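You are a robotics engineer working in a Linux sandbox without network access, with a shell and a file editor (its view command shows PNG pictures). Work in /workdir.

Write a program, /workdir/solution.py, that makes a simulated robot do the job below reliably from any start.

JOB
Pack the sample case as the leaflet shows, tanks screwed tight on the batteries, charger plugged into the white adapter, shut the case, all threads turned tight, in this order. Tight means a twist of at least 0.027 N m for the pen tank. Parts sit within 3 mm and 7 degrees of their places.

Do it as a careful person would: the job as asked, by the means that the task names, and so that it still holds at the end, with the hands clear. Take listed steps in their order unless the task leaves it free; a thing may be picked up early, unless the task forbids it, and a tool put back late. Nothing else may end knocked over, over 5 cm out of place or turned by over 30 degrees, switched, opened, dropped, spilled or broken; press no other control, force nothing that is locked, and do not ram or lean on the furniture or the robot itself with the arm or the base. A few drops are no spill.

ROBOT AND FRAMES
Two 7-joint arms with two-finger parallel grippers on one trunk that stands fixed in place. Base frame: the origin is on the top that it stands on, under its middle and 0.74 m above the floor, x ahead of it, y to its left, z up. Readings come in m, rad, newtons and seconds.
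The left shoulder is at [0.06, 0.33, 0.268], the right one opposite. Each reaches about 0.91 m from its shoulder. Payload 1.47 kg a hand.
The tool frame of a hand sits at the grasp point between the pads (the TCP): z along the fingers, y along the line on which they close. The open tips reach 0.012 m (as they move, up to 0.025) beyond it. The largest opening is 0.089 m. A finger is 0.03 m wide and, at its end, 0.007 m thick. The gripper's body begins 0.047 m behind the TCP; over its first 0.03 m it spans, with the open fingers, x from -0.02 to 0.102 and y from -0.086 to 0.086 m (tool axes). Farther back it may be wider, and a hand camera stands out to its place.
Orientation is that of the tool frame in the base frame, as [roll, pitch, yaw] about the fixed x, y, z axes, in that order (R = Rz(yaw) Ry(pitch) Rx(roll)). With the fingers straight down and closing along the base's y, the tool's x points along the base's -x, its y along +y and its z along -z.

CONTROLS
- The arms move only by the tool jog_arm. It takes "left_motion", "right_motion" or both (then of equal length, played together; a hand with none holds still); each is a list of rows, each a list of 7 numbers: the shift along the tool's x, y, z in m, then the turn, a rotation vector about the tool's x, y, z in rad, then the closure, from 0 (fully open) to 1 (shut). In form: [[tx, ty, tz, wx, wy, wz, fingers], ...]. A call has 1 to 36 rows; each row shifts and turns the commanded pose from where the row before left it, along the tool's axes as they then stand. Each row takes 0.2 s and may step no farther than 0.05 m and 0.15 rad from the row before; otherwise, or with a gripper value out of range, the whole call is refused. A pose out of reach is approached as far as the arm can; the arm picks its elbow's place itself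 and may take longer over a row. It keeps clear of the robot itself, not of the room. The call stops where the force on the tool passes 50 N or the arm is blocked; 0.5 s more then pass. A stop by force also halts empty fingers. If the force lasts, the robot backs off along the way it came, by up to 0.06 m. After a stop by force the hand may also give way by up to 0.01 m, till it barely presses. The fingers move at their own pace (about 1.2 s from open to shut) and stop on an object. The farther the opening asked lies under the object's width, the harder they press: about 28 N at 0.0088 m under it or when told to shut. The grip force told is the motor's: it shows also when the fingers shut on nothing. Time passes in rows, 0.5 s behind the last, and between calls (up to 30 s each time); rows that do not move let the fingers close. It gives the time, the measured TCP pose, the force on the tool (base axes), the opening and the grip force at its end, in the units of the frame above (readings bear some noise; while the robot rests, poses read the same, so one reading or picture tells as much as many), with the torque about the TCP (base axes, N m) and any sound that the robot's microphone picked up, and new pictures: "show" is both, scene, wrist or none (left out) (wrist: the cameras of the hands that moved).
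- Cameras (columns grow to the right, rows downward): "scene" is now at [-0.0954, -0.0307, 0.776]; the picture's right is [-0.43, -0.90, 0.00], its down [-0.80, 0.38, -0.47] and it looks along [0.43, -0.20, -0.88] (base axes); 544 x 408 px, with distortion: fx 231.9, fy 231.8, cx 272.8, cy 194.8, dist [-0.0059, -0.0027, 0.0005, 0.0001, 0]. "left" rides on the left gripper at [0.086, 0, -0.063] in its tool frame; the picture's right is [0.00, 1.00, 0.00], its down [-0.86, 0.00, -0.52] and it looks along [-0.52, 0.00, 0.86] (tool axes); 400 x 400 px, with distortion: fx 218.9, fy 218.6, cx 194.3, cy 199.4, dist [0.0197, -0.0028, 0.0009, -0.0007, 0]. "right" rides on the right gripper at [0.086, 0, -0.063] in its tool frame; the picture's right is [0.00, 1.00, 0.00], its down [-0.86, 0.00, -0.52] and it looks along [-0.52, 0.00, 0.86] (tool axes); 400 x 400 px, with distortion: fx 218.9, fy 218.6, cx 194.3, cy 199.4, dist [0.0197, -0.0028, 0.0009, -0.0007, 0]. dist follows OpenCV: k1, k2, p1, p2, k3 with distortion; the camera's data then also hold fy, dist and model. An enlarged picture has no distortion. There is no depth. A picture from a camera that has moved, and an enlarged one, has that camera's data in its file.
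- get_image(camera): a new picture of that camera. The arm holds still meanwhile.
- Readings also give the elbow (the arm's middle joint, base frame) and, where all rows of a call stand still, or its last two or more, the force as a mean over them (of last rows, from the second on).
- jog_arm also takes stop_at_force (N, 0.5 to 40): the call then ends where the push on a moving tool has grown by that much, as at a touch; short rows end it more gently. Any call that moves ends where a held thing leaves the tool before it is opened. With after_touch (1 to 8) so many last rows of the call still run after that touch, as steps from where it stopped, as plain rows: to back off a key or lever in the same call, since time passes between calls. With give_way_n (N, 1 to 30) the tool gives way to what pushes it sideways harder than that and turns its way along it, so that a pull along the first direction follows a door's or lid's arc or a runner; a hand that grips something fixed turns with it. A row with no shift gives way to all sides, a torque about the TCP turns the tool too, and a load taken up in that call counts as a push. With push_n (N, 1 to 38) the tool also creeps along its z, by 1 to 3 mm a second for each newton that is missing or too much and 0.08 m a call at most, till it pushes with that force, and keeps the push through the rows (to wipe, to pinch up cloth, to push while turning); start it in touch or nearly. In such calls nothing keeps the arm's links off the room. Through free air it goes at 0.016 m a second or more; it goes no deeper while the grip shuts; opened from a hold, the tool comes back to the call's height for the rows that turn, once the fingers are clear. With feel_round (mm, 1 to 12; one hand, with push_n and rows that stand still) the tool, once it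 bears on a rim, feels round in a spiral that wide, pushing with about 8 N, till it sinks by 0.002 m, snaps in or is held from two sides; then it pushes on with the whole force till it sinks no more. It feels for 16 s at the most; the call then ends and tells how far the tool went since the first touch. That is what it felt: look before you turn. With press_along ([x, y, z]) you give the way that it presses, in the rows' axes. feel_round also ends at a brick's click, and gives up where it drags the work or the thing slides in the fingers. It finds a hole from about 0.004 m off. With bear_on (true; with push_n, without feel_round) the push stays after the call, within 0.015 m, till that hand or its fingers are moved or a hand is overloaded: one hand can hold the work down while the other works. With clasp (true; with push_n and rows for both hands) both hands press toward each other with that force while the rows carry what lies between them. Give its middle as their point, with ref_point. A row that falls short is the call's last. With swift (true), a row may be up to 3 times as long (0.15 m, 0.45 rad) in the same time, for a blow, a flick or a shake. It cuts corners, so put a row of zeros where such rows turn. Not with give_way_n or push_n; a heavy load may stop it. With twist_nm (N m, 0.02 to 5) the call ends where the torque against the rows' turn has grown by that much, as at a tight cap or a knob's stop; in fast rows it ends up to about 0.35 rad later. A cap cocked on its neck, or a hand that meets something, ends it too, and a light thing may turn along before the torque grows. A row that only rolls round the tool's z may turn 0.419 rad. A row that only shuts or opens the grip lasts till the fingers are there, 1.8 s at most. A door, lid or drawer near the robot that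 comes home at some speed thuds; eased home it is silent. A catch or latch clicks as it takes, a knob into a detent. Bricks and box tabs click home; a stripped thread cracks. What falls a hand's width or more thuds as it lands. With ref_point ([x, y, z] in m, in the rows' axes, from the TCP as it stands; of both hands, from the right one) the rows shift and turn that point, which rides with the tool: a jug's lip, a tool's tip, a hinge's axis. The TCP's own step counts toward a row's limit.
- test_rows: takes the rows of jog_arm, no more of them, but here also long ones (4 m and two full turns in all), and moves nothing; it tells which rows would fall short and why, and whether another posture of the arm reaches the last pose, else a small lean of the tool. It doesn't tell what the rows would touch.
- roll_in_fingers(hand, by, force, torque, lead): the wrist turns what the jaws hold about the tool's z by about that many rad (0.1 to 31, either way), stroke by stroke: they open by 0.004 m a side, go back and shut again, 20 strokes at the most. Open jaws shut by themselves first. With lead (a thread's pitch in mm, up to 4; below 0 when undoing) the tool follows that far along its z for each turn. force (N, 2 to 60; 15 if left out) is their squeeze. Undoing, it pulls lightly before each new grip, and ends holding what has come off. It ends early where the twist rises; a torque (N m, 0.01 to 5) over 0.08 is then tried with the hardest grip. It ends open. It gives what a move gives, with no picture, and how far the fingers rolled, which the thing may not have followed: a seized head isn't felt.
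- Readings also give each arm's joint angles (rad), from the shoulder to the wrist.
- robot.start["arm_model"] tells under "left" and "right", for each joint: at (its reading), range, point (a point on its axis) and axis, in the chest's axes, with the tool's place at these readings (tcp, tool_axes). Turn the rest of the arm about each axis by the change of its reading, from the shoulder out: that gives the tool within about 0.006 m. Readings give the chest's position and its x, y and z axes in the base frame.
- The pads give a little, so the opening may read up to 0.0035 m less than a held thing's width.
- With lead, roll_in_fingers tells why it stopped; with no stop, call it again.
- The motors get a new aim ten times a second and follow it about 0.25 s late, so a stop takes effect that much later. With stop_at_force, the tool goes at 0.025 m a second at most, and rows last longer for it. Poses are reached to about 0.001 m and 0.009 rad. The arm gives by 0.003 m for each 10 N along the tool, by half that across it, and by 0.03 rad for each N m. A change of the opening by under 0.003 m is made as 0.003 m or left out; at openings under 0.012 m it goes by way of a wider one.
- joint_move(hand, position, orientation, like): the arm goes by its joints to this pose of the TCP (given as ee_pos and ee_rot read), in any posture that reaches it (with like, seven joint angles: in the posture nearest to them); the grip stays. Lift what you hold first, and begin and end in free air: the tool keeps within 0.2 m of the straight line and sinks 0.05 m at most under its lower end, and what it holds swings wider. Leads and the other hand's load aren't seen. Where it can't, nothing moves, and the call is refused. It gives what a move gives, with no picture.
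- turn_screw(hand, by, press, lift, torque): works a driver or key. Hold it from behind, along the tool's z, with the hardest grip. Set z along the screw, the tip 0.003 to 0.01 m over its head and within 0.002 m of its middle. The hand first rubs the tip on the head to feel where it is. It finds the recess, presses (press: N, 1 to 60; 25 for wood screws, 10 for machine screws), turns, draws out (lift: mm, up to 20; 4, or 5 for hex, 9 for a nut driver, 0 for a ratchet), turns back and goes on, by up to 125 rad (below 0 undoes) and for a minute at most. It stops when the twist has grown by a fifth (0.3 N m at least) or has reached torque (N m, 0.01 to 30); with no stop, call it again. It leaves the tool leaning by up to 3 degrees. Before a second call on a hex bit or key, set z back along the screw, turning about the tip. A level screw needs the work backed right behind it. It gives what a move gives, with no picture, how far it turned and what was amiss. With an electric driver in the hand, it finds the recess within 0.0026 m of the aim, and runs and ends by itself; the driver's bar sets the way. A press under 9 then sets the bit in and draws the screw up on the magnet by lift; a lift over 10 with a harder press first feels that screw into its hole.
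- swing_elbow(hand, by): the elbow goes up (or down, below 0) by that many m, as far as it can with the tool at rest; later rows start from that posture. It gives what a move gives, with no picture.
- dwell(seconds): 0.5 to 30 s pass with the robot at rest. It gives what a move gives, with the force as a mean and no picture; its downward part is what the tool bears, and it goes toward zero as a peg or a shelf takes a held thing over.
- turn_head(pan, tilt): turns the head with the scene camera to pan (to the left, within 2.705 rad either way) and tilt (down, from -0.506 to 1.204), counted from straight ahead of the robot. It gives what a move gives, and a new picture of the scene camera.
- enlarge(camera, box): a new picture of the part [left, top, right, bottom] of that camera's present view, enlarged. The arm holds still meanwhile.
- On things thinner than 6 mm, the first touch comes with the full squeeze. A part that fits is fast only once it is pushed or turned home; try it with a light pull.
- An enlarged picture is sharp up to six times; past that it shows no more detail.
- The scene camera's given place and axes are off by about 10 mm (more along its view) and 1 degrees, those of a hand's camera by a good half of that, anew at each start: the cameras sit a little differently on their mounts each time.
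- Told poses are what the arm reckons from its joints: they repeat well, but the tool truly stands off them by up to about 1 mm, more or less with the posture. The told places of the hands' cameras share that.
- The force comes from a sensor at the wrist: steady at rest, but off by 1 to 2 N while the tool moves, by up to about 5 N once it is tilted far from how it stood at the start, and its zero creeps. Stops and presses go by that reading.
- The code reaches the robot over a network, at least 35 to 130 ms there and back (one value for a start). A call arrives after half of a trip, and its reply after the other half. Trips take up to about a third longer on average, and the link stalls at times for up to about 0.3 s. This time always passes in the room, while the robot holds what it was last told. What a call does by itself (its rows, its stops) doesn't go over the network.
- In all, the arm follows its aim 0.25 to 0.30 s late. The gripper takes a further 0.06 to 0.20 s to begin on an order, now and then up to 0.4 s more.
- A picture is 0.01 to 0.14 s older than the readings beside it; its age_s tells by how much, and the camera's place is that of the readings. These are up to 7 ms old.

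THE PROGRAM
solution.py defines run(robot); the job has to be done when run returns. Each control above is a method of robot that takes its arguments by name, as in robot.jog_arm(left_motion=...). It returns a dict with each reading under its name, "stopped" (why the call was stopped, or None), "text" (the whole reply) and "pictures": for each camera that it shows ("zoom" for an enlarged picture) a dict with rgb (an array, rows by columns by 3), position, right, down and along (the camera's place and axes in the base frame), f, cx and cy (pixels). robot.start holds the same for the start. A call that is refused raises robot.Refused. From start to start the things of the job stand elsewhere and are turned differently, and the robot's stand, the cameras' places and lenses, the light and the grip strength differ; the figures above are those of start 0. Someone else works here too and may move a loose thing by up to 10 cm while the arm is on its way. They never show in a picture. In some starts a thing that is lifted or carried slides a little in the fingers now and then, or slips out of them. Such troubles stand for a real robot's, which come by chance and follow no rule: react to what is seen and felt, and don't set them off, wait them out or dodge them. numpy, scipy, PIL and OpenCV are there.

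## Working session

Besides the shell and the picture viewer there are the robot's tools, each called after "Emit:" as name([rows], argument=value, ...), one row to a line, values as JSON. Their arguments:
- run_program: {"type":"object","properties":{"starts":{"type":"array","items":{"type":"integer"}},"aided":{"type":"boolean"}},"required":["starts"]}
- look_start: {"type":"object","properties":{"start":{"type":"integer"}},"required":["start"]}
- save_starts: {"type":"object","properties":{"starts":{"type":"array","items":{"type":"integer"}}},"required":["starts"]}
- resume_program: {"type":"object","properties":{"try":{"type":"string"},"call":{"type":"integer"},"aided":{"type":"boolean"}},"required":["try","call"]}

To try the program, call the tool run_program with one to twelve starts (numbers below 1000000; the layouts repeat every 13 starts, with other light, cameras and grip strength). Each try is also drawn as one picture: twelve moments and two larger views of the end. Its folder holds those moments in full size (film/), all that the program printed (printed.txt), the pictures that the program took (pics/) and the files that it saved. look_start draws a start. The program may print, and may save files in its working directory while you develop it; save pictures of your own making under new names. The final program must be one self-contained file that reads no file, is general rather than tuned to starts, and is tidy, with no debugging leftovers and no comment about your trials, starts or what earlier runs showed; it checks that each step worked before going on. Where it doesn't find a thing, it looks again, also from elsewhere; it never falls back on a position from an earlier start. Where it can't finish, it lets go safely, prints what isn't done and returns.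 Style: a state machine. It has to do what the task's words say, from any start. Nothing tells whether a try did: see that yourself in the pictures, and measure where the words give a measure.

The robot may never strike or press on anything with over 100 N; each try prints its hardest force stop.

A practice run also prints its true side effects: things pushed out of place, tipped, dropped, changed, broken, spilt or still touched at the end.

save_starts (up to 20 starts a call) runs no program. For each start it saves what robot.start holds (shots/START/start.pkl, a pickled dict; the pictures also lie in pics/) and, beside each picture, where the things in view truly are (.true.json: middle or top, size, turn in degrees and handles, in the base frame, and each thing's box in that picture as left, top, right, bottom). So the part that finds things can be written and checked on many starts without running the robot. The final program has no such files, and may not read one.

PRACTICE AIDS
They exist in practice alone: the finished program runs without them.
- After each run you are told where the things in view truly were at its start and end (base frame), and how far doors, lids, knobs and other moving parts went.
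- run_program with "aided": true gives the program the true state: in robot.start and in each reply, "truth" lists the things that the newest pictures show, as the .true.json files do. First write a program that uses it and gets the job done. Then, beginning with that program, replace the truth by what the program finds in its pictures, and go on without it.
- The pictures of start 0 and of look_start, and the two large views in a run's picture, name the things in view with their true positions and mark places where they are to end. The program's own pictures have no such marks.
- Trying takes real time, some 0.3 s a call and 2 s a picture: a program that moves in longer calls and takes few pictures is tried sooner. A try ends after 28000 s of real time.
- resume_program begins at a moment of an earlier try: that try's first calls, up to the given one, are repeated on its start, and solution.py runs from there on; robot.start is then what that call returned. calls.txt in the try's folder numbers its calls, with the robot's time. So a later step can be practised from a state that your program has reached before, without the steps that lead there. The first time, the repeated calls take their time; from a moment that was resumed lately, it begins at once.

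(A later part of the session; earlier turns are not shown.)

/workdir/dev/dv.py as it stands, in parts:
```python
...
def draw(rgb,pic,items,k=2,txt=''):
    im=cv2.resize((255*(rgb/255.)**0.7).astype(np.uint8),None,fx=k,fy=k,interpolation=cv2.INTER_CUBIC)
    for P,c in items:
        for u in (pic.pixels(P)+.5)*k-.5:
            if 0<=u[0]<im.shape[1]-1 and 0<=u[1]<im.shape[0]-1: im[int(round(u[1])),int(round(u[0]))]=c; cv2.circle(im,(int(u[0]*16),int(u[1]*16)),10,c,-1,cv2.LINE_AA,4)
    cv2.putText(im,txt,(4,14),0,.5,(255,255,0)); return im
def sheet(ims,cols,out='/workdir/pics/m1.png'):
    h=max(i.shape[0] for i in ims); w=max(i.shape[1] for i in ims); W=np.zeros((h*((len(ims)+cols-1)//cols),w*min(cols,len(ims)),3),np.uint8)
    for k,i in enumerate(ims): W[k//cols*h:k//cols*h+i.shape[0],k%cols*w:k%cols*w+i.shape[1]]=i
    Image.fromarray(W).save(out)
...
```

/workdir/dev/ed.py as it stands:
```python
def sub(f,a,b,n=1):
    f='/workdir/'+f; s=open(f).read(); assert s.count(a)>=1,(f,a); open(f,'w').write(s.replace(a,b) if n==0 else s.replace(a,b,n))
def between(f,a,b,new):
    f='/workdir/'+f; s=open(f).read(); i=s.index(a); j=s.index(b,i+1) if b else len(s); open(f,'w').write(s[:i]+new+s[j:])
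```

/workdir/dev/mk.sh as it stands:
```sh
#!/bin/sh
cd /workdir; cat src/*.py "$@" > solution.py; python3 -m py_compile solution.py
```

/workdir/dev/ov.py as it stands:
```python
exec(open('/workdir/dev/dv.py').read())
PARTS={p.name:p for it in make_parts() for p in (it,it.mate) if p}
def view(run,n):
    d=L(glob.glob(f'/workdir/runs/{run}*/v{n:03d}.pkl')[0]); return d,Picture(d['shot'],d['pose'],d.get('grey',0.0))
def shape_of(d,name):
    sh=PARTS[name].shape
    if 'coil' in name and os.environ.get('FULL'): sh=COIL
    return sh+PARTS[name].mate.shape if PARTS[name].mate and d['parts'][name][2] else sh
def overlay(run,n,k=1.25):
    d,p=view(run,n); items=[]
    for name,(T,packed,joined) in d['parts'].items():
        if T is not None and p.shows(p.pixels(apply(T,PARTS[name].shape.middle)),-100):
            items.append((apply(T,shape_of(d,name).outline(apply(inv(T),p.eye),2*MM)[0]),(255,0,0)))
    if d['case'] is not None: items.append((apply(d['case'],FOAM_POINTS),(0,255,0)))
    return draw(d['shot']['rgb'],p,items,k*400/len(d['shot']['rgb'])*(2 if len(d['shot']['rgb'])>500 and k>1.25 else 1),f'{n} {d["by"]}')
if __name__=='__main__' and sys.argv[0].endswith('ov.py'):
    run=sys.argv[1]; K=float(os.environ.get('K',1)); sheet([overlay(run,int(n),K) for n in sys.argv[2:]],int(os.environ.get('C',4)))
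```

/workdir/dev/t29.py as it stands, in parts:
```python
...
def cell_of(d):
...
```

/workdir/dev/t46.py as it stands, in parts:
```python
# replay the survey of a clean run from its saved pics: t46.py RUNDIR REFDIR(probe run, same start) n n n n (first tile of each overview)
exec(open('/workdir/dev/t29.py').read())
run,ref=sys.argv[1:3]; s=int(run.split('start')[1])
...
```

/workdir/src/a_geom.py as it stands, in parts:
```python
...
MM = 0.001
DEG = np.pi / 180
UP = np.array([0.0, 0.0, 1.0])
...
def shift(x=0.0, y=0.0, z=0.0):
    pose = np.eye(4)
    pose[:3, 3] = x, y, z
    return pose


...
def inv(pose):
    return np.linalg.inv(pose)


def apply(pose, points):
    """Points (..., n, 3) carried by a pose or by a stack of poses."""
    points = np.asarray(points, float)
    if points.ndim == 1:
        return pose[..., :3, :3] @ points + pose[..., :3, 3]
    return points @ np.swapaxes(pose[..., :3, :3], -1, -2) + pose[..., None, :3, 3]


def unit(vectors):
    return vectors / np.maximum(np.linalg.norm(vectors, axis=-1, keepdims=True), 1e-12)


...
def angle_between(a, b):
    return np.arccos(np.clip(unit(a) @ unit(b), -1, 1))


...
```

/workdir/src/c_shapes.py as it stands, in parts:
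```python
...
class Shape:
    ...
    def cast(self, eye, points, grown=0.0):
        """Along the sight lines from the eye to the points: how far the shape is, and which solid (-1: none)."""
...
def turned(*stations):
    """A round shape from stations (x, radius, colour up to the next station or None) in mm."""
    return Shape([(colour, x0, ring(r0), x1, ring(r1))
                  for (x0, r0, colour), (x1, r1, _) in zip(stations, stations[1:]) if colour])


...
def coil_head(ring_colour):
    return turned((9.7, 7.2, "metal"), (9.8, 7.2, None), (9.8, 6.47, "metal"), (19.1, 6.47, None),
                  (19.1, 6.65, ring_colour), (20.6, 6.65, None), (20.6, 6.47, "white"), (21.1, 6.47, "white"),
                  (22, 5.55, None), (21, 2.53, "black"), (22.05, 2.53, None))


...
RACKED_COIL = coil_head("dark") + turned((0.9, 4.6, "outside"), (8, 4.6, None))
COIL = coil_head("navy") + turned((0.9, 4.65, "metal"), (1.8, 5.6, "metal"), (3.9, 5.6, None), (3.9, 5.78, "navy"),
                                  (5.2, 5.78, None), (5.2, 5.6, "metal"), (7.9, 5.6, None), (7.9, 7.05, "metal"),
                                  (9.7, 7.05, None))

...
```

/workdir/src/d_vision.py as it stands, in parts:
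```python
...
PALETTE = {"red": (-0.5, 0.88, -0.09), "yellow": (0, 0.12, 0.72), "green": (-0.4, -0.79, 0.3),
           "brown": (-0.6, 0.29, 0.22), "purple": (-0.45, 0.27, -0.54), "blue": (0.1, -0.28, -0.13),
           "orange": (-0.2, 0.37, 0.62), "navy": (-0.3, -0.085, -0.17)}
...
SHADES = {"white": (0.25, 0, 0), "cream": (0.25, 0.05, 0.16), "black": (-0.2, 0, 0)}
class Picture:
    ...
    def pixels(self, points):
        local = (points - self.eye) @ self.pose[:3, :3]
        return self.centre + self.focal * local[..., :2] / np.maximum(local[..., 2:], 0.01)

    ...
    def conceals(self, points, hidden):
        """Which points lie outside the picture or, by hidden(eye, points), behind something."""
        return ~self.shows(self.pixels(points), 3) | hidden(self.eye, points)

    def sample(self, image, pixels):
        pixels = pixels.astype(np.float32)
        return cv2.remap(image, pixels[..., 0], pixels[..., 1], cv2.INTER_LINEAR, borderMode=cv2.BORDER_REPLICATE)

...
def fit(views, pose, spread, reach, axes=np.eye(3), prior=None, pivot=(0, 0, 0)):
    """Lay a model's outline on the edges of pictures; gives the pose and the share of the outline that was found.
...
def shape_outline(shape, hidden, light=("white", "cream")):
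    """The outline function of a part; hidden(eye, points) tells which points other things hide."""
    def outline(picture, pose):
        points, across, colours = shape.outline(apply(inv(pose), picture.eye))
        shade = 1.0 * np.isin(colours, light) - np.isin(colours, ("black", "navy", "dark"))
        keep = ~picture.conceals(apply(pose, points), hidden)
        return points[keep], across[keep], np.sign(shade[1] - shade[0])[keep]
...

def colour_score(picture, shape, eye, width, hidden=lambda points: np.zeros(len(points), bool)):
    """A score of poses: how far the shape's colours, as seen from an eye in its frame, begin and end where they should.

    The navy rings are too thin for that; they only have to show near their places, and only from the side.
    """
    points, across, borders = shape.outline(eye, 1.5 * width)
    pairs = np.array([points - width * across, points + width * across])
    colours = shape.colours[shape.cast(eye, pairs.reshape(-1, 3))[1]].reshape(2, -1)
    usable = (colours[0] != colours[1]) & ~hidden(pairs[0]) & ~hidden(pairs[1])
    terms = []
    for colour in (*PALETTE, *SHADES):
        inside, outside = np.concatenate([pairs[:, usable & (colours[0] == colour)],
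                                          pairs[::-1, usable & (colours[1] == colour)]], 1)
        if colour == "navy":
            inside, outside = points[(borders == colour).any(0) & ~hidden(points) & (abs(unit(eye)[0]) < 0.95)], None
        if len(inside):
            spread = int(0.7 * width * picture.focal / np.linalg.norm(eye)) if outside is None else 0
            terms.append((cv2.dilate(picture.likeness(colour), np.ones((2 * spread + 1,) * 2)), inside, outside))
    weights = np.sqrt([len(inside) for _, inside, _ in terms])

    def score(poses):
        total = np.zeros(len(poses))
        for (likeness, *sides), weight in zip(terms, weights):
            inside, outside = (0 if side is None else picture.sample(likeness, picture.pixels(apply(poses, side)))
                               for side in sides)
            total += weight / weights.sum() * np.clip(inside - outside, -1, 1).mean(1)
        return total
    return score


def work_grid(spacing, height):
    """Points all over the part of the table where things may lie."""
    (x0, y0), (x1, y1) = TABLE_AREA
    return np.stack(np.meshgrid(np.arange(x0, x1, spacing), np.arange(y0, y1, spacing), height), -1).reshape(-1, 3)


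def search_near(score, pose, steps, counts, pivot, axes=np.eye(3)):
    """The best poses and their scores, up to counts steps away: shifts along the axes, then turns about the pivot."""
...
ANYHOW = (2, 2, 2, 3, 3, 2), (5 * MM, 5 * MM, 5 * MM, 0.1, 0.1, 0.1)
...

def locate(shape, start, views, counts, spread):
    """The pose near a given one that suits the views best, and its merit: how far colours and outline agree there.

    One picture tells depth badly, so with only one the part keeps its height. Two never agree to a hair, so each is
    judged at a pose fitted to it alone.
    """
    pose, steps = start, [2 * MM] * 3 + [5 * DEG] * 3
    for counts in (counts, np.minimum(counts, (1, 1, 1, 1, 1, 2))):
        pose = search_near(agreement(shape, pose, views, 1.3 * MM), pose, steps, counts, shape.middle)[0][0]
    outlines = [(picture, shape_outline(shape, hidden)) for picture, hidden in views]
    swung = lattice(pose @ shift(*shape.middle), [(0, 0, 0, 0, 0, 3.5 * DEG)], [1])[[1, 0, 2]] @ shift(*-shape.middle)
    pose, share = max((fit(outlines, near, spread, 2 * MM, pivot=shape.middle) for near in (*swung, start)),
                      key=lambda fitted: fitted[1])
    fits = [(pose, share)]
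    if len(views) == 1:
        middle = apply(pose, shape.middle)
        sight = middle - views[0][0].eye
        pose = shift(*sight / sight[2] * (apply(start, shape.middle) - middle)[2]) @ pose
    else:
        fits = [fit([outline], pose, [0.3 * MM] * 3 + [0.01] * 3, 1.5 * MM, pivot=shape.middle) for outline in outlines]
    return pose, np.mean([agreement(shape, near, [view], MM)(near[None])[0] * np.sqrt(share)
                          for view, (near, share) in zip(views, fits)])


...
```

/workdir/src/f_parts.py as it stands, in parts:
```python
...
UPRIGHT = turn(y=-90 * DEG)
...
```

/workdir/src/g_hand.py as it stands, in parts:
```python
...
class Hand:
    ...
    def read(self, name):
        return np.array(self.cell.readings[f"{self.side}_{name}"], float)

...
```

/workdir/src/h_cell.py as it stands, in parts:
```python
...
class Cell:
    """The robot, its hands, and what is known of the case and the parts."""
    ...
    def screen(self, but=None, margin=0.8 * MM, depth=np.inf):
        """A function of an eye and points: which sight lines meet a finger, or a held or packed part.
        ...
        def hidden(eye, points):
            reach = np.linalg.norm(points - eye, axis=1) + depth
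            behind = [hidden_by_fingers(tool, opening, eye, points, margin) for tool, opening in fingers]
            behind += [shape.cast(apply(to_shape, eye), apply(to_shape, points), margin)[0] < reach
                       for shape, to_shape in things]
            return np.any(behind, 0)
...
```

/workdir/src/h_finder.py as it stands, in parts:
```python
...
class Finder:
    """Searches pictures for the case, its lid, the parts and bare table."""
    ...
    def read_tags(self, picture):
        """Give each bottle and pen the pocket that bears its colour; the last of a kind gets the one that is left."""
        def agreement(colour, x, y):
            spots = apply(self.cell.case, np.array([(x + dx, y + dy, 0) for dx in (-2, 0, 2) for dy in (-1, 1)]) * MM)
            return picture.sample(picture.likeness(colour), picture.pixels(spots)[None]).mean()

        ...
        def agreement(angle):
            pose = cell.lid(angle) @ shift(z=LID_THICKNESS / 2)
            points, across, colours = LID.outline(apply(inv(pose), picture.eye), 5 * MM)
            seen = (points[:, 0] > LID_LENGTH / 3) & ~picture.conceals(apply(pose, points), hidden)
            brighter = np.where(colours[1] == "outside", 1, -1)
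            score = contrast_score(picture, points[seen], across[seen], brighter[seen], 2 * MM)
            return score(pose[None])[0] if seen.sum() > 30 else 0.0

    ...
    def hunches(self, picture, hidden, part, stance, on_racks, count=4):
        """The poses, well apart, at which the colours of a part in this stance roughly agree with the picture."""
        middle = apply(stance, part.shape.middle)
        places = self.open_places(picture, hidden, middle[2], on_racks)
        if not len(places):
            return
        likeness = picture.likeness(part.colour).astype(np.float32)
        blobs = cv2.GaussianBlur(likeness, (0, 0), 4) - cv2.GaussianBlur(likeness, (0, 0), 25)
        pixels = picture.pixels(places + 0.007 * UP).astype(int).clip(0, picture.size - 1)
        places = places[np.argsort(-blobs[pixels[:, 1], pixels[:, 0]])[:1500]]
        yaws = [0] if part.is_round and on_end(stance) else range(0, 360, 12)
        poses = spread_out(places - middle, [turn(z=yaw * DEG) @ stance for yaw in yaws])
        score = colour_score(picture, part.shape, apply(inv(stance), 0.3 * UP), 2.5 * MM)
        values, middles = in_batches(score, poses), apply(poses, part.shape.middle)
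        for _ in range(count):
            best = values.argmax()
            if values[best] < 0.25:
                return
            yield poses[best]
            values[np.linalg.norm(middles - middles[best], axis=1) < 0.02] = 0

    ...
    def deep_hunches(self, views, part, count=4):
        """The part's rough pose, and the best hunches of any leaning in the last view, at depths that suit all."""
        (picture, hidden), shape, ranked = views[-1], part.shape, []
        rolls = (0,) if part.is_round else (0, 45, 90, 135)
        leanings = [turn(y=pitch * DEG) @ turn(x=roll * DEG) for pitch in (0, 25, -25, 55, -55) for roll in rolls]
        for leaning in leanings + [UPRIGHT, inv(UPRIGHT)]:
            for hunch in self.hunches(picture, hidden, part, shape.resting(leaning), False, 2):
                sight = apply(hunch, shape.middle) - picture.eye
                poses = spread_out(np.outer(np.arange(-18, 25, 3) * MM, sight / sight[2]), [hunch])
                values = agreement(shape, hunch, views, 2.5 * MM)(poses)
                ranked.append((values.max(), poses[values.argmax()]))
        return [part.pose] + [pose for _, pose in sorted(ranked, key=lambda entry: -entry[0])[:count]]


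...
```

```bash
cd /workdir && grep -n "colour_score\|agreement(" src/*.py && python3 - <<'E'
exec(open('dev/ed.py').read())
between('src/d_vision.py','def colour_score(','def work_grid(','''def colour_clues(picture, shape, eye, width, hidden=lambda points: np.zeros(len(points), bool)):
    """Where the shape's colours begin and end, seen from an eye in its frame: picture, colour map, points in and out.

    The navy rings are too thin for that; they only have to show near their places, and only from the side.
    """
    points, across, borders = shape.outline(eye, 1.5 * width)
    pairs = np.array([points - width * across, points + width * across])
    colours = shape.colours[shape.cast(eye, pairs.reshape(-1, 3))[1]].reshape(2, -1)
    usable = (colours[0] != colours[1]) & ~hidden(pairs[0]) & ~hidden(pairs[1])
    clues = []
    for colour in (*PALETTE, *SHADES):
        inside, outside = np.concatenate([pairs[:, usable & (colours[0] == colour)],
                                          pairs[::-1, usable & (colours[1] == colour)]], 1)
        if colour == "navy":
            inside, outside = points[(borders == colour).any(0) & ~hidden(points) & (abs(unit(eye)[0]) < 0.95)], None
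        if len(inside):
            spread = int(0.7 * width * picture.focal / np.linalg.norm(eye)) if outside is None else 0
            likeness = cv2.dilate(picture.likeness(colour), np.ones((2 * spread + 1,) * 2))
            clues.append((picture, likeness, inside, outside))
    return clues


def clue_weights(clues):
    return np.sqrt([len(inside) for _, _, inside, _ in clues])


def colour_score(clues):
    """A score of poses: how far the clues are borne out."""
    weights = clue_weights(clues)

    def score(poses):
        total = np.zeros(len(poses))
        for (picture, likeness, *sides), weight in zip(clues, weights):
            inside, outside = (0 if side is None else picture.sample(likeness, picture.pixels(apply(poses, side)))
                               for side in sides)
            total += weight / weights.sum() * np.clip(inside - outside, -1, 1).mean(1)
        return total
    return score


''')
between('src/d_vision.py','def agreement(','def locate(','''def clues_near(shape, near, views, width):
    """The colour clues for poses near a given one, in (picture, hidden) pairs."""
    return [clue for picture, hidden in views
            for clue in colour_clues(picture, shape, apply(inv(near), picture.eye), width,
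                                     lambda points: picture.conceals(apply(near, points), hidden))]


''')
sub('src/d_vision.py','''        pose = search_near(agreement(shape, pose, views, 1.3 * MM), pose, steps, counts, shape.middle)[0][0]
''','''        score = colour_score(clues_near(shape, pose, views, 1.3 * MM))
        pose = search_near(score, pose, steps, counts, shape.middle)[0][0]
''')
sub('src/d_vision.py','''    return pose, np.mean([agreement(shape, near, [view], MM)(near[None])[0] * np.sqrt(share)
                          for view, (near, share) in zip(views, fits)])
''','''    clues = [clues_near(shape, near, [view], MM) for view, (near, _) in zip(views, fits)]
    colours = np.average([colour_score(seen)(near[None])[0] for seen, (near, _) in zip(clues, fits)],
                         weights=[1 + clue_weights(seen).sum() for seen in clues])
    return pose, colours * np.mean([np.sqrt(share) for _, share in fits])
''')
sub('src/h_finder.py','colour_score(picture, part.shape, apply(inv(stance), 0.3 * UP), 2.5 * MM)','colour_score(colour_clues(picture, part.shape, apply(inv(stance), 0.3 * UP), 2.5 * MM))')
sub('src/h_finder.py','agreement(shape, hunch, views, 2.5 * MM)(poses)','colour_score(clues_near(shape, hunch, views, 2.5 * MM))(poses)')
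E
cat dev/ed.py; dev/mk.sh; grep -n "^def colour_clues\|^def work_grid\|^def locate\|^def clues_near" src/d_vision.py; (N=coil python3 dev/t43.py 036,037,044 > /tmp/a.txt 2>&1 & N=coil python3 dev/t43.py 038,040 > /tmp/b.txt 2>&1; wait); cat /tmp/a.txt /tmp/b.txt | sort > /tmp/pp_coil_new.txt; cut -c1-140 /tmp/pp_coil_new.txt | sed 's/yaw.*merit/merit/'
```

```text
src/d_vision.py:175:def colour_score(picture, shape, eye, width, hidden=lambda points: np.zeros(len(points), bool)):
src/d_vision.py:226:def agreement(shape, near, views, width):
src/d_vision.py:228:    scores = [colour_score(picture, shape, apply(inv(near), picture.eye), width,
src/d_vision.py:241:        pose = search_near(agreement(shape, pose, views, 1.3 * MM), pose, steps, counts, shape.middle)[0][0]
src/d_vision.py:253:    return pose, np.mean([agreement(shape, near, [view], MM)(near[None])[0] * np.sqrt(share)
src/h_finder.py:74:        def agreement(colour, x, y):
src/h_finder.py:79:            return sorted(agreement(colour, BOTTLE_TAG_X, y) for colour, y in zip(BOTTLE_COLOURS, rows))
src/h_finder.py:82:        pen_rows = sorted(PEN_ROWS, key=lambda x: agreement("purple", x, PEN_TAG_Y))
src/h_finder.py:83:        self.cell.note("tags", np.array(agreements(bottle_rows)), np.array([agreement("purple", x, PEN_TAG_Y) for x in pen_rows]), bottle_rows, pen_rows)
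src/h_finder.py:95:        def agreement(angle):
src/h_finder.py:107:            scores = [agreement(angle) for angle in angles]
src/h_finder.py:187:        score = colour_score(picture, part.shape, apply(inv(stance), 0.3 * UP), 2.5 * MM)
src/h_finder.py:237:                values = agreement(shape, hunch, views, 2.5 * MM)(poses)
def sub(f,a,b,n=1):
    f='/workdir/'+f; s=open(f).read(); assert s.count(a)>=1,(f,a); open(f,'w').write(s.replace(a,b) if n==0 else s.replace(a,b,n))
def between(f,a,b,new):
    f='/workdir/'+f; s=open(f).read(); i=s.index(a); j=s.index(b,i+1) if b else len(s); open(f,'w').write(s[:i]+new+s[j:])
175:def colour_clues(picture, shape, eye, width, hidden=lambda points: np.zeros(len(points), bool)):
215:def work_grid(spacing, height):
236:def clues_near(shape, near, views, width):
243:def locate(shape, start, views, counts, spread):
036_start52 109 coil 3 0.64/1.00 0.62/0.27 merit 0.64 spare coil [-0.2 -0.2  0.6] tilt 93 vs 92 11s
036_start52 113 coil 3 0.65/1.00 0.59/0.24 merit 0.65 spare coil [-0.3 -0.3  0.5] tilt 93 vs 93 10s
037_start59 111 coil 3 0.83/0.35 0.50/0.35 merit 0.83 spare coil [ 0.2  0.3 -0.2] tilt 0 vs 0 9s
037_start61 190 coil 1 0.61/1.00 0.46/0.42 merit 0.61 spare coil [-0.3 -0.7 -0.6] tilt 93 vs 92 10s
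037_start61 205 coil 2 0.69/1.00 0.59/0.19 merit 0.69 spare coil [-1.1 -0.8 -0.7] tilt 93 vs 97 10s
037_start61 216 coil 3 0.54/0.35 0.25/0.35 merit 0.54 spare coil [ 0.6 -0.4 -1.2] tilt 0 vs 3 9s
037_start61 221 coil 3 0.54/0.35 0.26/0.35 merit 0.54 spare coil [ 0.1  1.5 -0.4] tilt 0 vs 0 9s
037_start61 231 coil 3 0.11/0.35 -0.00/0.35 merit 0.11 vanilla sample [-35.6  31.6  -2.2] tilt 90 vs 13 7s
037_start61 241 coil 3 0.13/0.35 0.00/0.35 merit 0.13 tobacco sample [-6.1 -9.2 44.9] tilt 90 vs 29 7s
037_start61 251 coil 3 0.30/0.35 0.27/0.35 merit 0.30 spare coil [-0.6 -0.6 -0.1] tilt 0 vs 174 8s
037_start61 261 coil 3 0.12/0.35 None merit 0.12 vanilla sample [-33.6  31.2  -8.8] tilt 90 vs 4 8s
037_start63 101 coil 1 0.74/1.00 0.47/0.67 merit 0.74 spare coil [-0.4 -0.   0.1] tilt 93 vs 93 10s
037_start63 124 coil 3 0.70/1.00 0.55/0.16 merit 0.70 spare coil [-0.5  0.5  0.4] tilt 93 vs 96 10s
037_start64 187 coil 1 0.82/0.35 0.38/0.35 merit 0.82 spare coil [-0.2  0.1 -0.7] tilt 0 vs 1 7s
037_start64 201 coil 3 0.61/0.85 0.52/0.74 merit 0.61 spare coil [0.1 0.1 0.2] tilt 93 vs 92 10s
038_start65 150 coil 3 0.67/1.00 0.50/0.39 merit 0.67 spare coil [0.4 0.7 0.6] tilt 93 vs 94 10s
038_start65 156 coil 3 0.72/0.35 0.16/0.35 merit 0.72 spare coil [ 0.1  0.5 -1.2] tilt 0 vs 1 8s
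038_start65 159 coil 3 0.72/0.35 0.17/0.35 merit 0.72 spare coil [ 0.4  0.2 -0.5] tilt 0 vs 1 8s
038_start65 162 coil 3 0.74/0.35 0.14/0.35 merit 0.74 spare coil [ 0.2  0.3 -0.6] tilt 0 vs 1 9s
038_start65 165 coil 3 0.72/0.35 0.16/0.35 merit 0.72 spare coil [ 0.4  0.2 -0.5] tilt 0 vs 1 8s
038_start66 104 coil 1 0.84/0.35 0.25/0.35 merit 0.84 spare coil [ 0.6 -0.1 -0.1] tilt 0 vs 1 9s
038_start66 125 coil 3 0.13/0.99 0.05/0.31 merit 0.13 menthol sample [-40.7   2.3   2.9] tilt 90 vs 63 9s
038_start66 135 coil 3 0.50/0.98 0.62/0.64 merit 0.50 spare coil [0.4 0.9 0.5] tilt 93 vs 86 10s
038_start66 98 coil 1 0.81/0.35 0.27/0.35 merit 0.81 spare coil [ 0.  -0.8 -0.9] tilt 0 vs 1 9s
038_start67 121 coil 3 0.63/1.00 0.52/0.36 merit 0.63 spare coil [ 1.  -0.6  0.4] tilt 93 vs 94 9s
038_start68 131 coil 1 0.60/1.00 0.62/0.34 merit 0.60 spare coil [0.  0.5 0.4] tilt 93 vs 90 9s
038_start68 136 coil 1 0.62/0.67 0.68/0.21 merit 0.62 spare coil [-0.5  0.   0.4] tilt 93 vs 91 9s
038_start68 158 coil 1 0.27/0.35 0.24/0.35 merit 0.27 spare coil [ 0.3  0.3 -0.3] tilt 180 vs 179 8s
038_start68 168 coil 1 0.15/0.35 0.03/0.35 merit 0.15 spare coil [ -5.4 -27.9 -12.7] tilt 0 vs 5 8s
038_start68 178 coil 1 0.15/0.35 0.03/0.35 merit 0.15 cherry sample  [-15.7  22.7  -0.6] tilt 90 vs 33 8s
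038_start69 166 coil 3 0.75/0.35 0.26/0.35 merit 0.75 spare coil [ 0.4 -0.9 -0.1] tilt 0 vs 3 8s
038_start70 122 coil 3 0.52/0.61 0.68/0.21 merit 0.52 spare coil [-1.2 -1.2  1.2] tilt 93 vs 93 9s
040_start78 18 coil 3 0.07/0.35 None merit 0.07 purple pen bat [-16.9  42.8  -1.5] tilt 90 vs 65 7s
040_start78 94 coil 1 0.67/1.00 0.60/1.00 merit 0.67 spare coil [ 0.4 -0.4  0. ] tilt 93 vs 93 10s
044_start107 116 coil 2 0.27/0.35 0.00/0.35 merit 0.27 white mains ad [-28.1  11.3 -10.3] tilt 90 vs 12 4s
044_start107 15 coil 2 0.32/0.35 0.23/0.35 merit 0.32 spare coil [ 1.9  0.2 -1.5] tilt 180 vs 6 8s
044_start107 26 coil 2 0.30/0.35 0.20/0.35 merit 0.30 spare coil [ 2.1  0.  -1.2] tilt 180 vs 6 9s
044_start107 37 coil 2 0.08/0.35 0.00/0.35 merit 0.08 white pen batt [  0.5 -45.6  -2.4] tilt 90 vs 9 8s
044_start107 48 coil 2 0.08/0.43 None merit 0.08 car adapter [ 27.9 -13.7  -0.4] tilt 90 vs 68 6s
044_start107 72 coil 2 0.09/0.35 0.00/0.35 merit 0.09 white pen batt [17.9 18.   0.7] tilt 90 vs 30 6s
044_start107 92 coil 2 0.15/0.05 None merit 0.15 spare coil [-21.2  -1.6  -5.8] tilt 0 vs 85 10s
```

```bash
cd /workdir && cat > dev/t51.py <<'E'
# clue values at the best pose of each end for pinpoint pairs: t51.py RUN:N ...
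exec(open('/workdir/dev/t29.py').read())
Cell.note=lambda *a:0
def pair(r,n,name):
    (d0,p0),(d1,p1)=view(r,n-1),view(r,n)
    c0,c=cell_of(d0),cell_of(d1); c.case_known=True; c.lid_angle=98*DEG; fd=Finder(c)
    part=next(q for q in c.parts if q.name==name); q0=next(q for q in c0.parts if q.name==name)
    part.shape=COIL if part.shape is RACKED_COIL else part.shape; part.pose=q0.pose; part.known=False
    return fd,part,[(p0,c0.screen(q0)),(p1,c.screen(part))],(d0,d1)
if sys.argv[0].endswith('t51.py'):
  ims=[]
  for a in sys.argv[1:]:
    r,n,name=a.split(':'); n=int(n); fd,part,views,ds=pair(r,n,name.replace('_',' '))
    t=min((t for t in ds[1]['truth'] if 'coil' in t['name']),key=lambda t:np.linalg.norm(part.centre-t['centre']))
    start=shift(*t['centre'])@(inv(UPRIGHT) if t['tilt']>150 else UPRIGHT)@shift(*-part.shape.middle)
    pose,merit=locate(part.shape,start,views,*ANYHOW); print(a,'merit',merit,(apply(pose,part.shape.middle)-t['centre'])*1e3,pose[:3,0])
    for v,d in zip(views,ds):
        near,share=fit([(v[0],shape_outline(part.shape,v[1]))],pose,[0.3*MM]*3+[.01]*3,1.5*MM,pivot=part.shape.middle)
        cl=clues_near(part.shape,near,[v],MM); print('  share %.2f'%share,'slant %.0f'%(angle_between(UP,v[0].eye-pose[:3,3])/DEG),[(len(c[2]),c[3] is None,round(float(colour_score([c])(near[None])[0]),2)) for c in cl])
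        u=v[0].pixels(apply(near,part.shape.middle)).astype(int); k=3
        im=draw(d['shot']['rgb'],v[0],[(apply(near,part.shape.outline(apply(inv(near),v[0].eye))[0]),(255,0,0))]+[(apply(near,c[2]),(0,255,0)) for c in cl],k)
        ims.append(np.pad(im,((200,200),(200,200),(0,0)))[u[1]*k:u[1]*k+400,u[0]*k:u[0]*k+400])
  sheet(ims,4)
E
python3 dev/t51.py 044_start107:15:coil_2 038_start68:158:coil_1 037_start61:221:coil_3 037_start59:111:coil_3
```

```text
044_start107:15:coil_2 merit 0.2725562158351932 [2.8356 0.8278 1.5404] [-0.0189 -0.0016 -0.9998]
  share 0.72 slant 42 [(70, True, 0.7), (5, False, -0.82)]
  share 0.53 slant 5 []
038_start68:158:coil_1 merit 0.28929096454785636 [ 0.0417  0.1603 -0.6471] [-0.0204 -0.009  -0.9998]
  share 0.71 slant 41 [(73, True, 0.59), (4, False, -0.4)]
  share 0.51 slant 4 []
037_start61:221:coil_3 merit 0.4649576399573652 [ 0.0256  1.2867 -1.2984] [-0.0202 -0.1662  0.9859]
  share 0.46 slant 38 [(68, True, 0.79), (65, False, 0.88), (11, False, 1.0)]
  share 0.39 slant 4 [(72, False, 0.61), (13, False, 0.18)]
037_start59:111:coil_3 merit 0.8292883176542133 [ 0.1896  0.2595 -0.1464] [-0.0039  0.0033  1.    ]
  share 0.70 slant 38 [(67, True, 0.95), (65, False, 0.82), (11, False, 1.0)]
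  share 0.88 slant 3 [(101, False, 0.97), (13, False, 1.0)]
```

View /workdir/pics/m1.png

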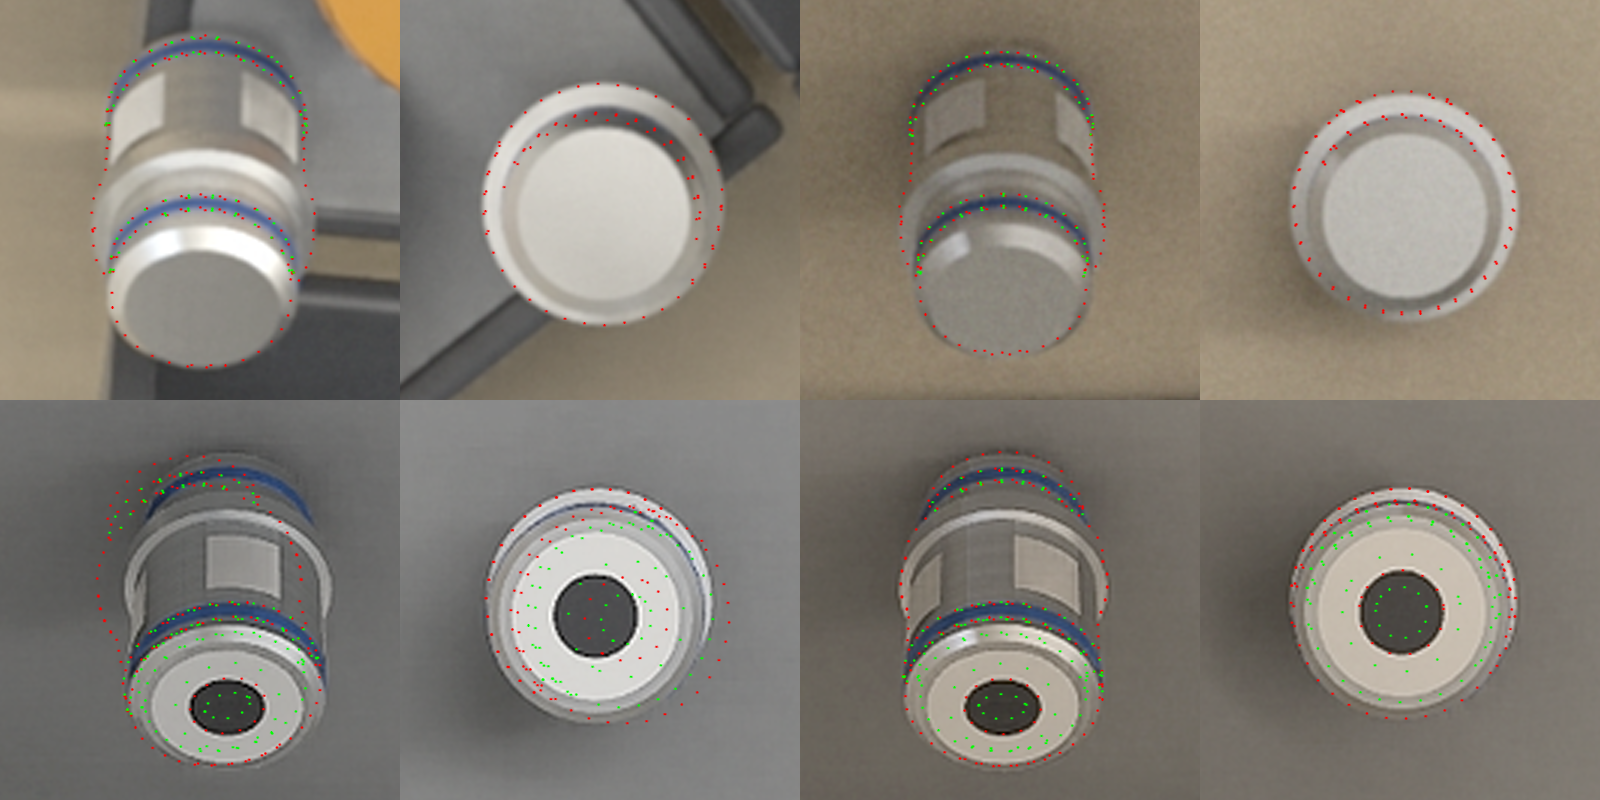

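```bash
cd /workdir && python3 - <<'E'
exec(open('dev/ed.py').read())
sub('src/c_shapes.py','''COIL = coil_head("navy") + turned((0.9, 4.65, "metal"), (1.8, 5.6, "metal"), (3.9, 5.6, None), (3.9, 5.78, "navy"),
                                  (5.2, 5.78, None), (5.2, 5.6, "metal"), (7.9, 5.6, None), (7.9, 7.05, "metal"),
                                  (9.7, 7.05, None))''','''COIL = coil_head("navy") + turned((0.85, 4.65, "polish"), (0.9, 4.65, "metal"), (1.8, 5.6, "metal"), (3.9, 5.6, None),
                                  (3.9, 5.78, "navy"), (5.2, 5.78, None), (5.2, 5.6, "metal"), (7.9, 5.6, None),
                                  (7.9, 7.05, "metal"), (9.7, 7.05, None))''')
sub('src/d_vision.py','        if len(inside):\n            spread','        if len(inside) * width > 6.5 * MM:\n            spread')
E
dev/mk.sh; python3 dev/t51.py 044_start107:15:coil_2 038_start68:158:coil_1 038_start70:122:coil_3 037_start59:111:coil_3; cat >> dev/t51.py <<'E'
E
(N=coil python3 dev/t43.py 036,037,044 > /tmp/a.txt 2>&1 & N=coil python3 dev/t43.py 038,040 > /tmp/b.txt 2>&1; wait); cat /tmp/a.txt /tmp/b.txt | sort > /tmp/pp_coil_new.txt; cut -c1-140 /tmp/pp_coil_new.txt | cut -c1-3,10-
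```

```text
044_start107:15:coil_2 merit 0.3769900967462318 [2.8283 0.8189 1.5808] [-0.0309 -0.0019 -0.9995]
  share 0.60 slant 42 [(74, True, 0.65)]
  share 0.26 slant 5 []
038_start68:158:coil_1 merit 0.39045149606952617 [ 0.2408  0.2868 -0.2667] [-0.0219 -0.016  -0.9996]
  share 0.58 slant 41 [(67, True, 0.6)]
  share 0.48 slant 4 []
038_start70:122:coil_3 merit 0.09688719174583606 [-0.3022  0.1598 -1.3433] [ 0.0542 -0.0111  0.9985]
  share 0.21 slant 37 [(54, True, 0.2), (61, False, 0.34), (11, False, -0.0)]
  share 0.24 slant 3 [(100, False, 0.39), (13, False, -0.41)]
037_start59:111:coil_3 merit 0.8372984571674392 [ 0.1843  0.2745 -0.1268] [-0.0026  0.0033  1.    ]
  share 0.72 slant 38 [(68, True, 0.95), (65, False, 0.85), (11, False, 1.0)]
  share 0.86 slant 3 [(103, False, 0.97), (13, False, 1.0)]
03652 109 coil 3 0.63/1.00 0.62/0.32 yaw -34.0 -92 merit 0.63 spare coil [-0.3 -0.2  0.4] tilt 93 vs 92 8s
03652 113 coil 3 0.65/1.00 0.60/0.53 yaw -34.0 -92 merit 0.65 spare coil [-0.3 -0.3  0.5] tilt 93 vs 93 9s
03759 111 coil 3 0.84/0.35 0.48/0.35 yaw 61.0 166 merit 0.84 spare coil [ 0.2  0.3 -0.4] tilt 0 vs 0 9s
03761 190 coil 1 0.68/1.00 0.47/0.22 yaw 81.0 168 merit 0.68 spare coil [-0.4 -0.8 -1. ] tilt 93 vs 93 9s
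03761 205 coil 2 0.68/0.97 0.60/0.23 yaw 85.0 -8 merit 0.68 spare coil [-1.1 -0.8 -0.7] tilt 93 vs 97 9s
03761 216 coil 3 0.49/0.35 0.30/0.35 yaw 79.0 -172 merit 0.49 spare coil [ 0.3 -0.6  0.4] tilt 0 vs 175 9s
03761 221 coil 3 0.52/0.35 0.46/0.35 yaw 79.0 -179 merit 0.52 spare coil [ 0.1  1.5 -0.3] tilt 0 vs 0 9s
03761 231 coil 3 0.09/0.35 None yaw 70.0 -10 merit 0.09 vanilla sample [-35.6  31.6  -2.2] tilt 90 vs 12 7s
03761 241 coil 3 0.00/1.00 0.10/0.35 yaw -109.0 164 merit 0.00 menthol sample [-36.   21.8  -6.1] tilt 90 vs 134 7s
03761 251 coil 3 0.45/0.35 0.25/0.35 yaw 79.0 179 merit 0.45 spare coil [-0.9 -0.8 -0.6] tilt 0 vs 175 9s
03761 261 coil 3 0.00/0.53 0.18/0.08 yaw -109.0 -45 merit 0.00 menthol sample [-38.3  11.4  -3. ] tilt 90 vs 112 9s
03763 101 coil 1 0.70/1.00 0.49/0.40 yaw 60.0 150 merit 0.70 spare coil [-0.4 -0.   0.1] tilt 93 vs 93 11s
03763 124 coil 3 0.70/1.00 0.58/0.17 yaw 120.0 22 merit 0.70 spare coil [-0.5  0.5  0.4] tilt 93 vs 96 9s
03764 187 coil 1 0.82/0.35 0.37/0.35 yaw -4.0 -175 merit 0.82 spare coil [-0.2  0.1 -0.8] tilt 0 vs 1 7s
03764 201 coil 3 0.63/1.00 0.52/0.23 yaw -65.0 -153 merit 0.63 spare coil [0.3 0.2 0.5] tilt 93 vs 94 9s
03865 150 coil 3 0.62/1.00 0.50/0.24 yaw 164.0 -143 merit 0.62 spare coil [0.3 0.8 0.5] tilt 93 vs 94 9s
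03865 156 coil 3 0.72/0.35 0.24/0.35 yaw -89.0 -166 merit 0.72 spare coil [ 0.1  0.5 -1.2] tilt 0 vs 1 8s
03865 159 coil 3 0.71/0.35 0.24/0.35 yaw -89.0 180 merit 0.71 spare coil [ 0.4  0.3 -0.7] tilt 0 vs 1 8s
03865 162 coil 3 0.73/0.35 0.18/0.35 yaw -89.0 178 merit 0.73 spare coil [ 0.2  0.3 -0.7] tilt 0 vs 1 8s
03865 165 coil 3 0.71/0.35 0.20/0.35 yaw -89.0 174 merit 0.71 spare coil [ 0.3  0.2 -0.5] tilt 0 vs 1 8s
03866 104 coil 1 0.84/0.35 0.44/0.35 yaw 67.0 180 merit 0.84 spare coil [ 0.6 -0.1 -0.2] tilt 0 vs 1 9s
03866 125 coil 3 0.11/1.00 0.00/0.09 yaw -88.0 170 merit 0.11 menthol sample [-40.6   0.2  -0.2] tilt 90 vs 63 9s
03866 135 coil 3 0.62/0.61 0.52/0.63 yaw -139.0 29 merit 0.62 spare coil [-0.6 -0.5 -0.5] tilt 93 vs 93 10s
03866 98 coil 1 0.81/0.35 0.45/0.35 yaw 67.0 158 merit 0.81 spare coil [ 0.  -0.8 -0.9] tilt 0 vs 1 8s
03867 121 coil 3 0.63/1.00 0.54/1.00 yaw 141.0 48 merit 0.63 spare coil [ 0.9 -0.7  0.4] tilt 93 vs 94 9s
03868 131 coil 1 0.61/1.00 0.64/0.35 yaw 8.0 -81 merit 0.61 spare coil [0.  0.5 0.4] tilt 93 vs 90 9s
03868 136 coil 1 0.61/1.00 0.68/0.07 yaw 9.0 -78 merit 0.61 spare coil [0.4 0.2 1.6] tilt 93 vs 92 9s
03868 158 coil 1 0.39/0.35 0.29/0.35 yaw 33.0 -149 merit 0.39 spare coil [ 0.2  0.3 -0.3] tilt 180 vs 178 8s
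03868 168 coil 1 0.16/0.35 0.00/0.35 yaw 93.0 -125 merit 0.16 spare coil [ -5.3 -27.9 -13.1] tilt 0 vs 5 8s
03868 178 coil 1 0.14/0.35 0.00/0.35 yaw -124.0 -1 merit 0.14 cherry sample  [-15.7  22.7  -0.6] tilt 90 vs 33 8s
03869 166 coil 3 0.75/0.35 0.42/0.35 yaw 88.0 119 merit 0.75 spare coil [ 0.4 -0.9 -0.1] tilt 0 vs 3 8s
03870 122 coil 3 0.71/0.31 0.50/0.29 yaw -62.0 -137 merit 0.71 spare coil [0.4 0.1 1.1] tilt 93 vs 94 9s
04078 18 coil 3 0.06/0.35 None yaw -157.0 -157 merit 0.06 purple pen bat [13.1  6.2 18.6] tilt 90 vs 43 7s
04078 94 coil 1 0.65/1.00 0.60/1.00 yaw 4.0 93 merit 0.65 spare coil [ 0.4 -0.4  0.2] tilt 93 vs 93 10s
044107 116 coil 2 0.23/0.35 0.00/0.35 yaw 84.0 100 merit 0.23 white mains ad [-28.8  14.2 -11.1] tilt 90 vs 16 4s
044107 15 coil 2 0.36/0.35 0.33/0.35 yaw -134.0 -168 merit 0.36 spare coil [-1.4  0.9 -3.9] tilt 180 vs 180 9s
044107 26 coil 2 0.35/0.35 None yaw -134.0 -12 merit 0.35 spare coil [-4.8  1.1 -8.5] tilt 180 vs 179 9s
044107 37 coil 2 0.11/0.35 None yaw 173.0 -34 merit 0.11 white pen batt [ -6.5 -51.1  -7.5] tilt 90 vs 12 8s
044107 48 coil 2 0.12/0.22 0.00/0.04 yaw 174.0 79 merit 0.12 car adapter [-17.9   0.3  -8.6] tilt 90 vs 54 6s
044107 72 coil 2 0.08/0.35 None yaw 173.0 -16 merit 0.08 white pen batt [-13.7   0.8  12.8] tilt 90 vs 2 6s
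044107 92 coil 2 0.16/0.35 None yaw 92.0 174 merit 0.16 spare coil [-16.7  -1.5 -18.1] tilt 0 vs 165 8s
```

```bash
cd /workdir && python3 dev/t51.py 044_start107:15:coil_2 038_start68:158:coil_1 044_start107:26:coil_2 037_start61:216:coil_3
```

```text
044_start107:15:coil_2 merit 0.3769900967462318 [2.8283 0.8189 1.5808] [-0.0309 -0.0019 -0.9995]
  share 0.60 slant 42 [(74, True, 0.65)]
  share 0.26 slant 5 []
038_start68:158:coil_1 merit 0.39045149606952617 [ 0.2408  0.2868 -0.2667] [-0.0219 -0.016  -0.9996]
  share 0.58 slant 41 [(67, True, 0.6)]
  share 0.48 slant 4 []
044_start107:26:coil_2 merit 0.3511087904973379 [2.9787 0.6538 1.7509] [-0.0318  0.0159 -0.9994]
  share 0.58 slant 42 [(71, True, 0.63)]
  share 0.23 slant 5 []
037_start61:216:coil_3 merit 0.6467064976526693 [ 0.2475 -0.2815 -1.4273] [-0.0206  0.0114  0.9997]
  share 0.75 slant 38 [(71, True, 0.95), (64, False, 0.84), (11, False, 1.0)]
  share 0.33 slant 4 [(85, False, 0.83), (13, False, 1.0)]
```

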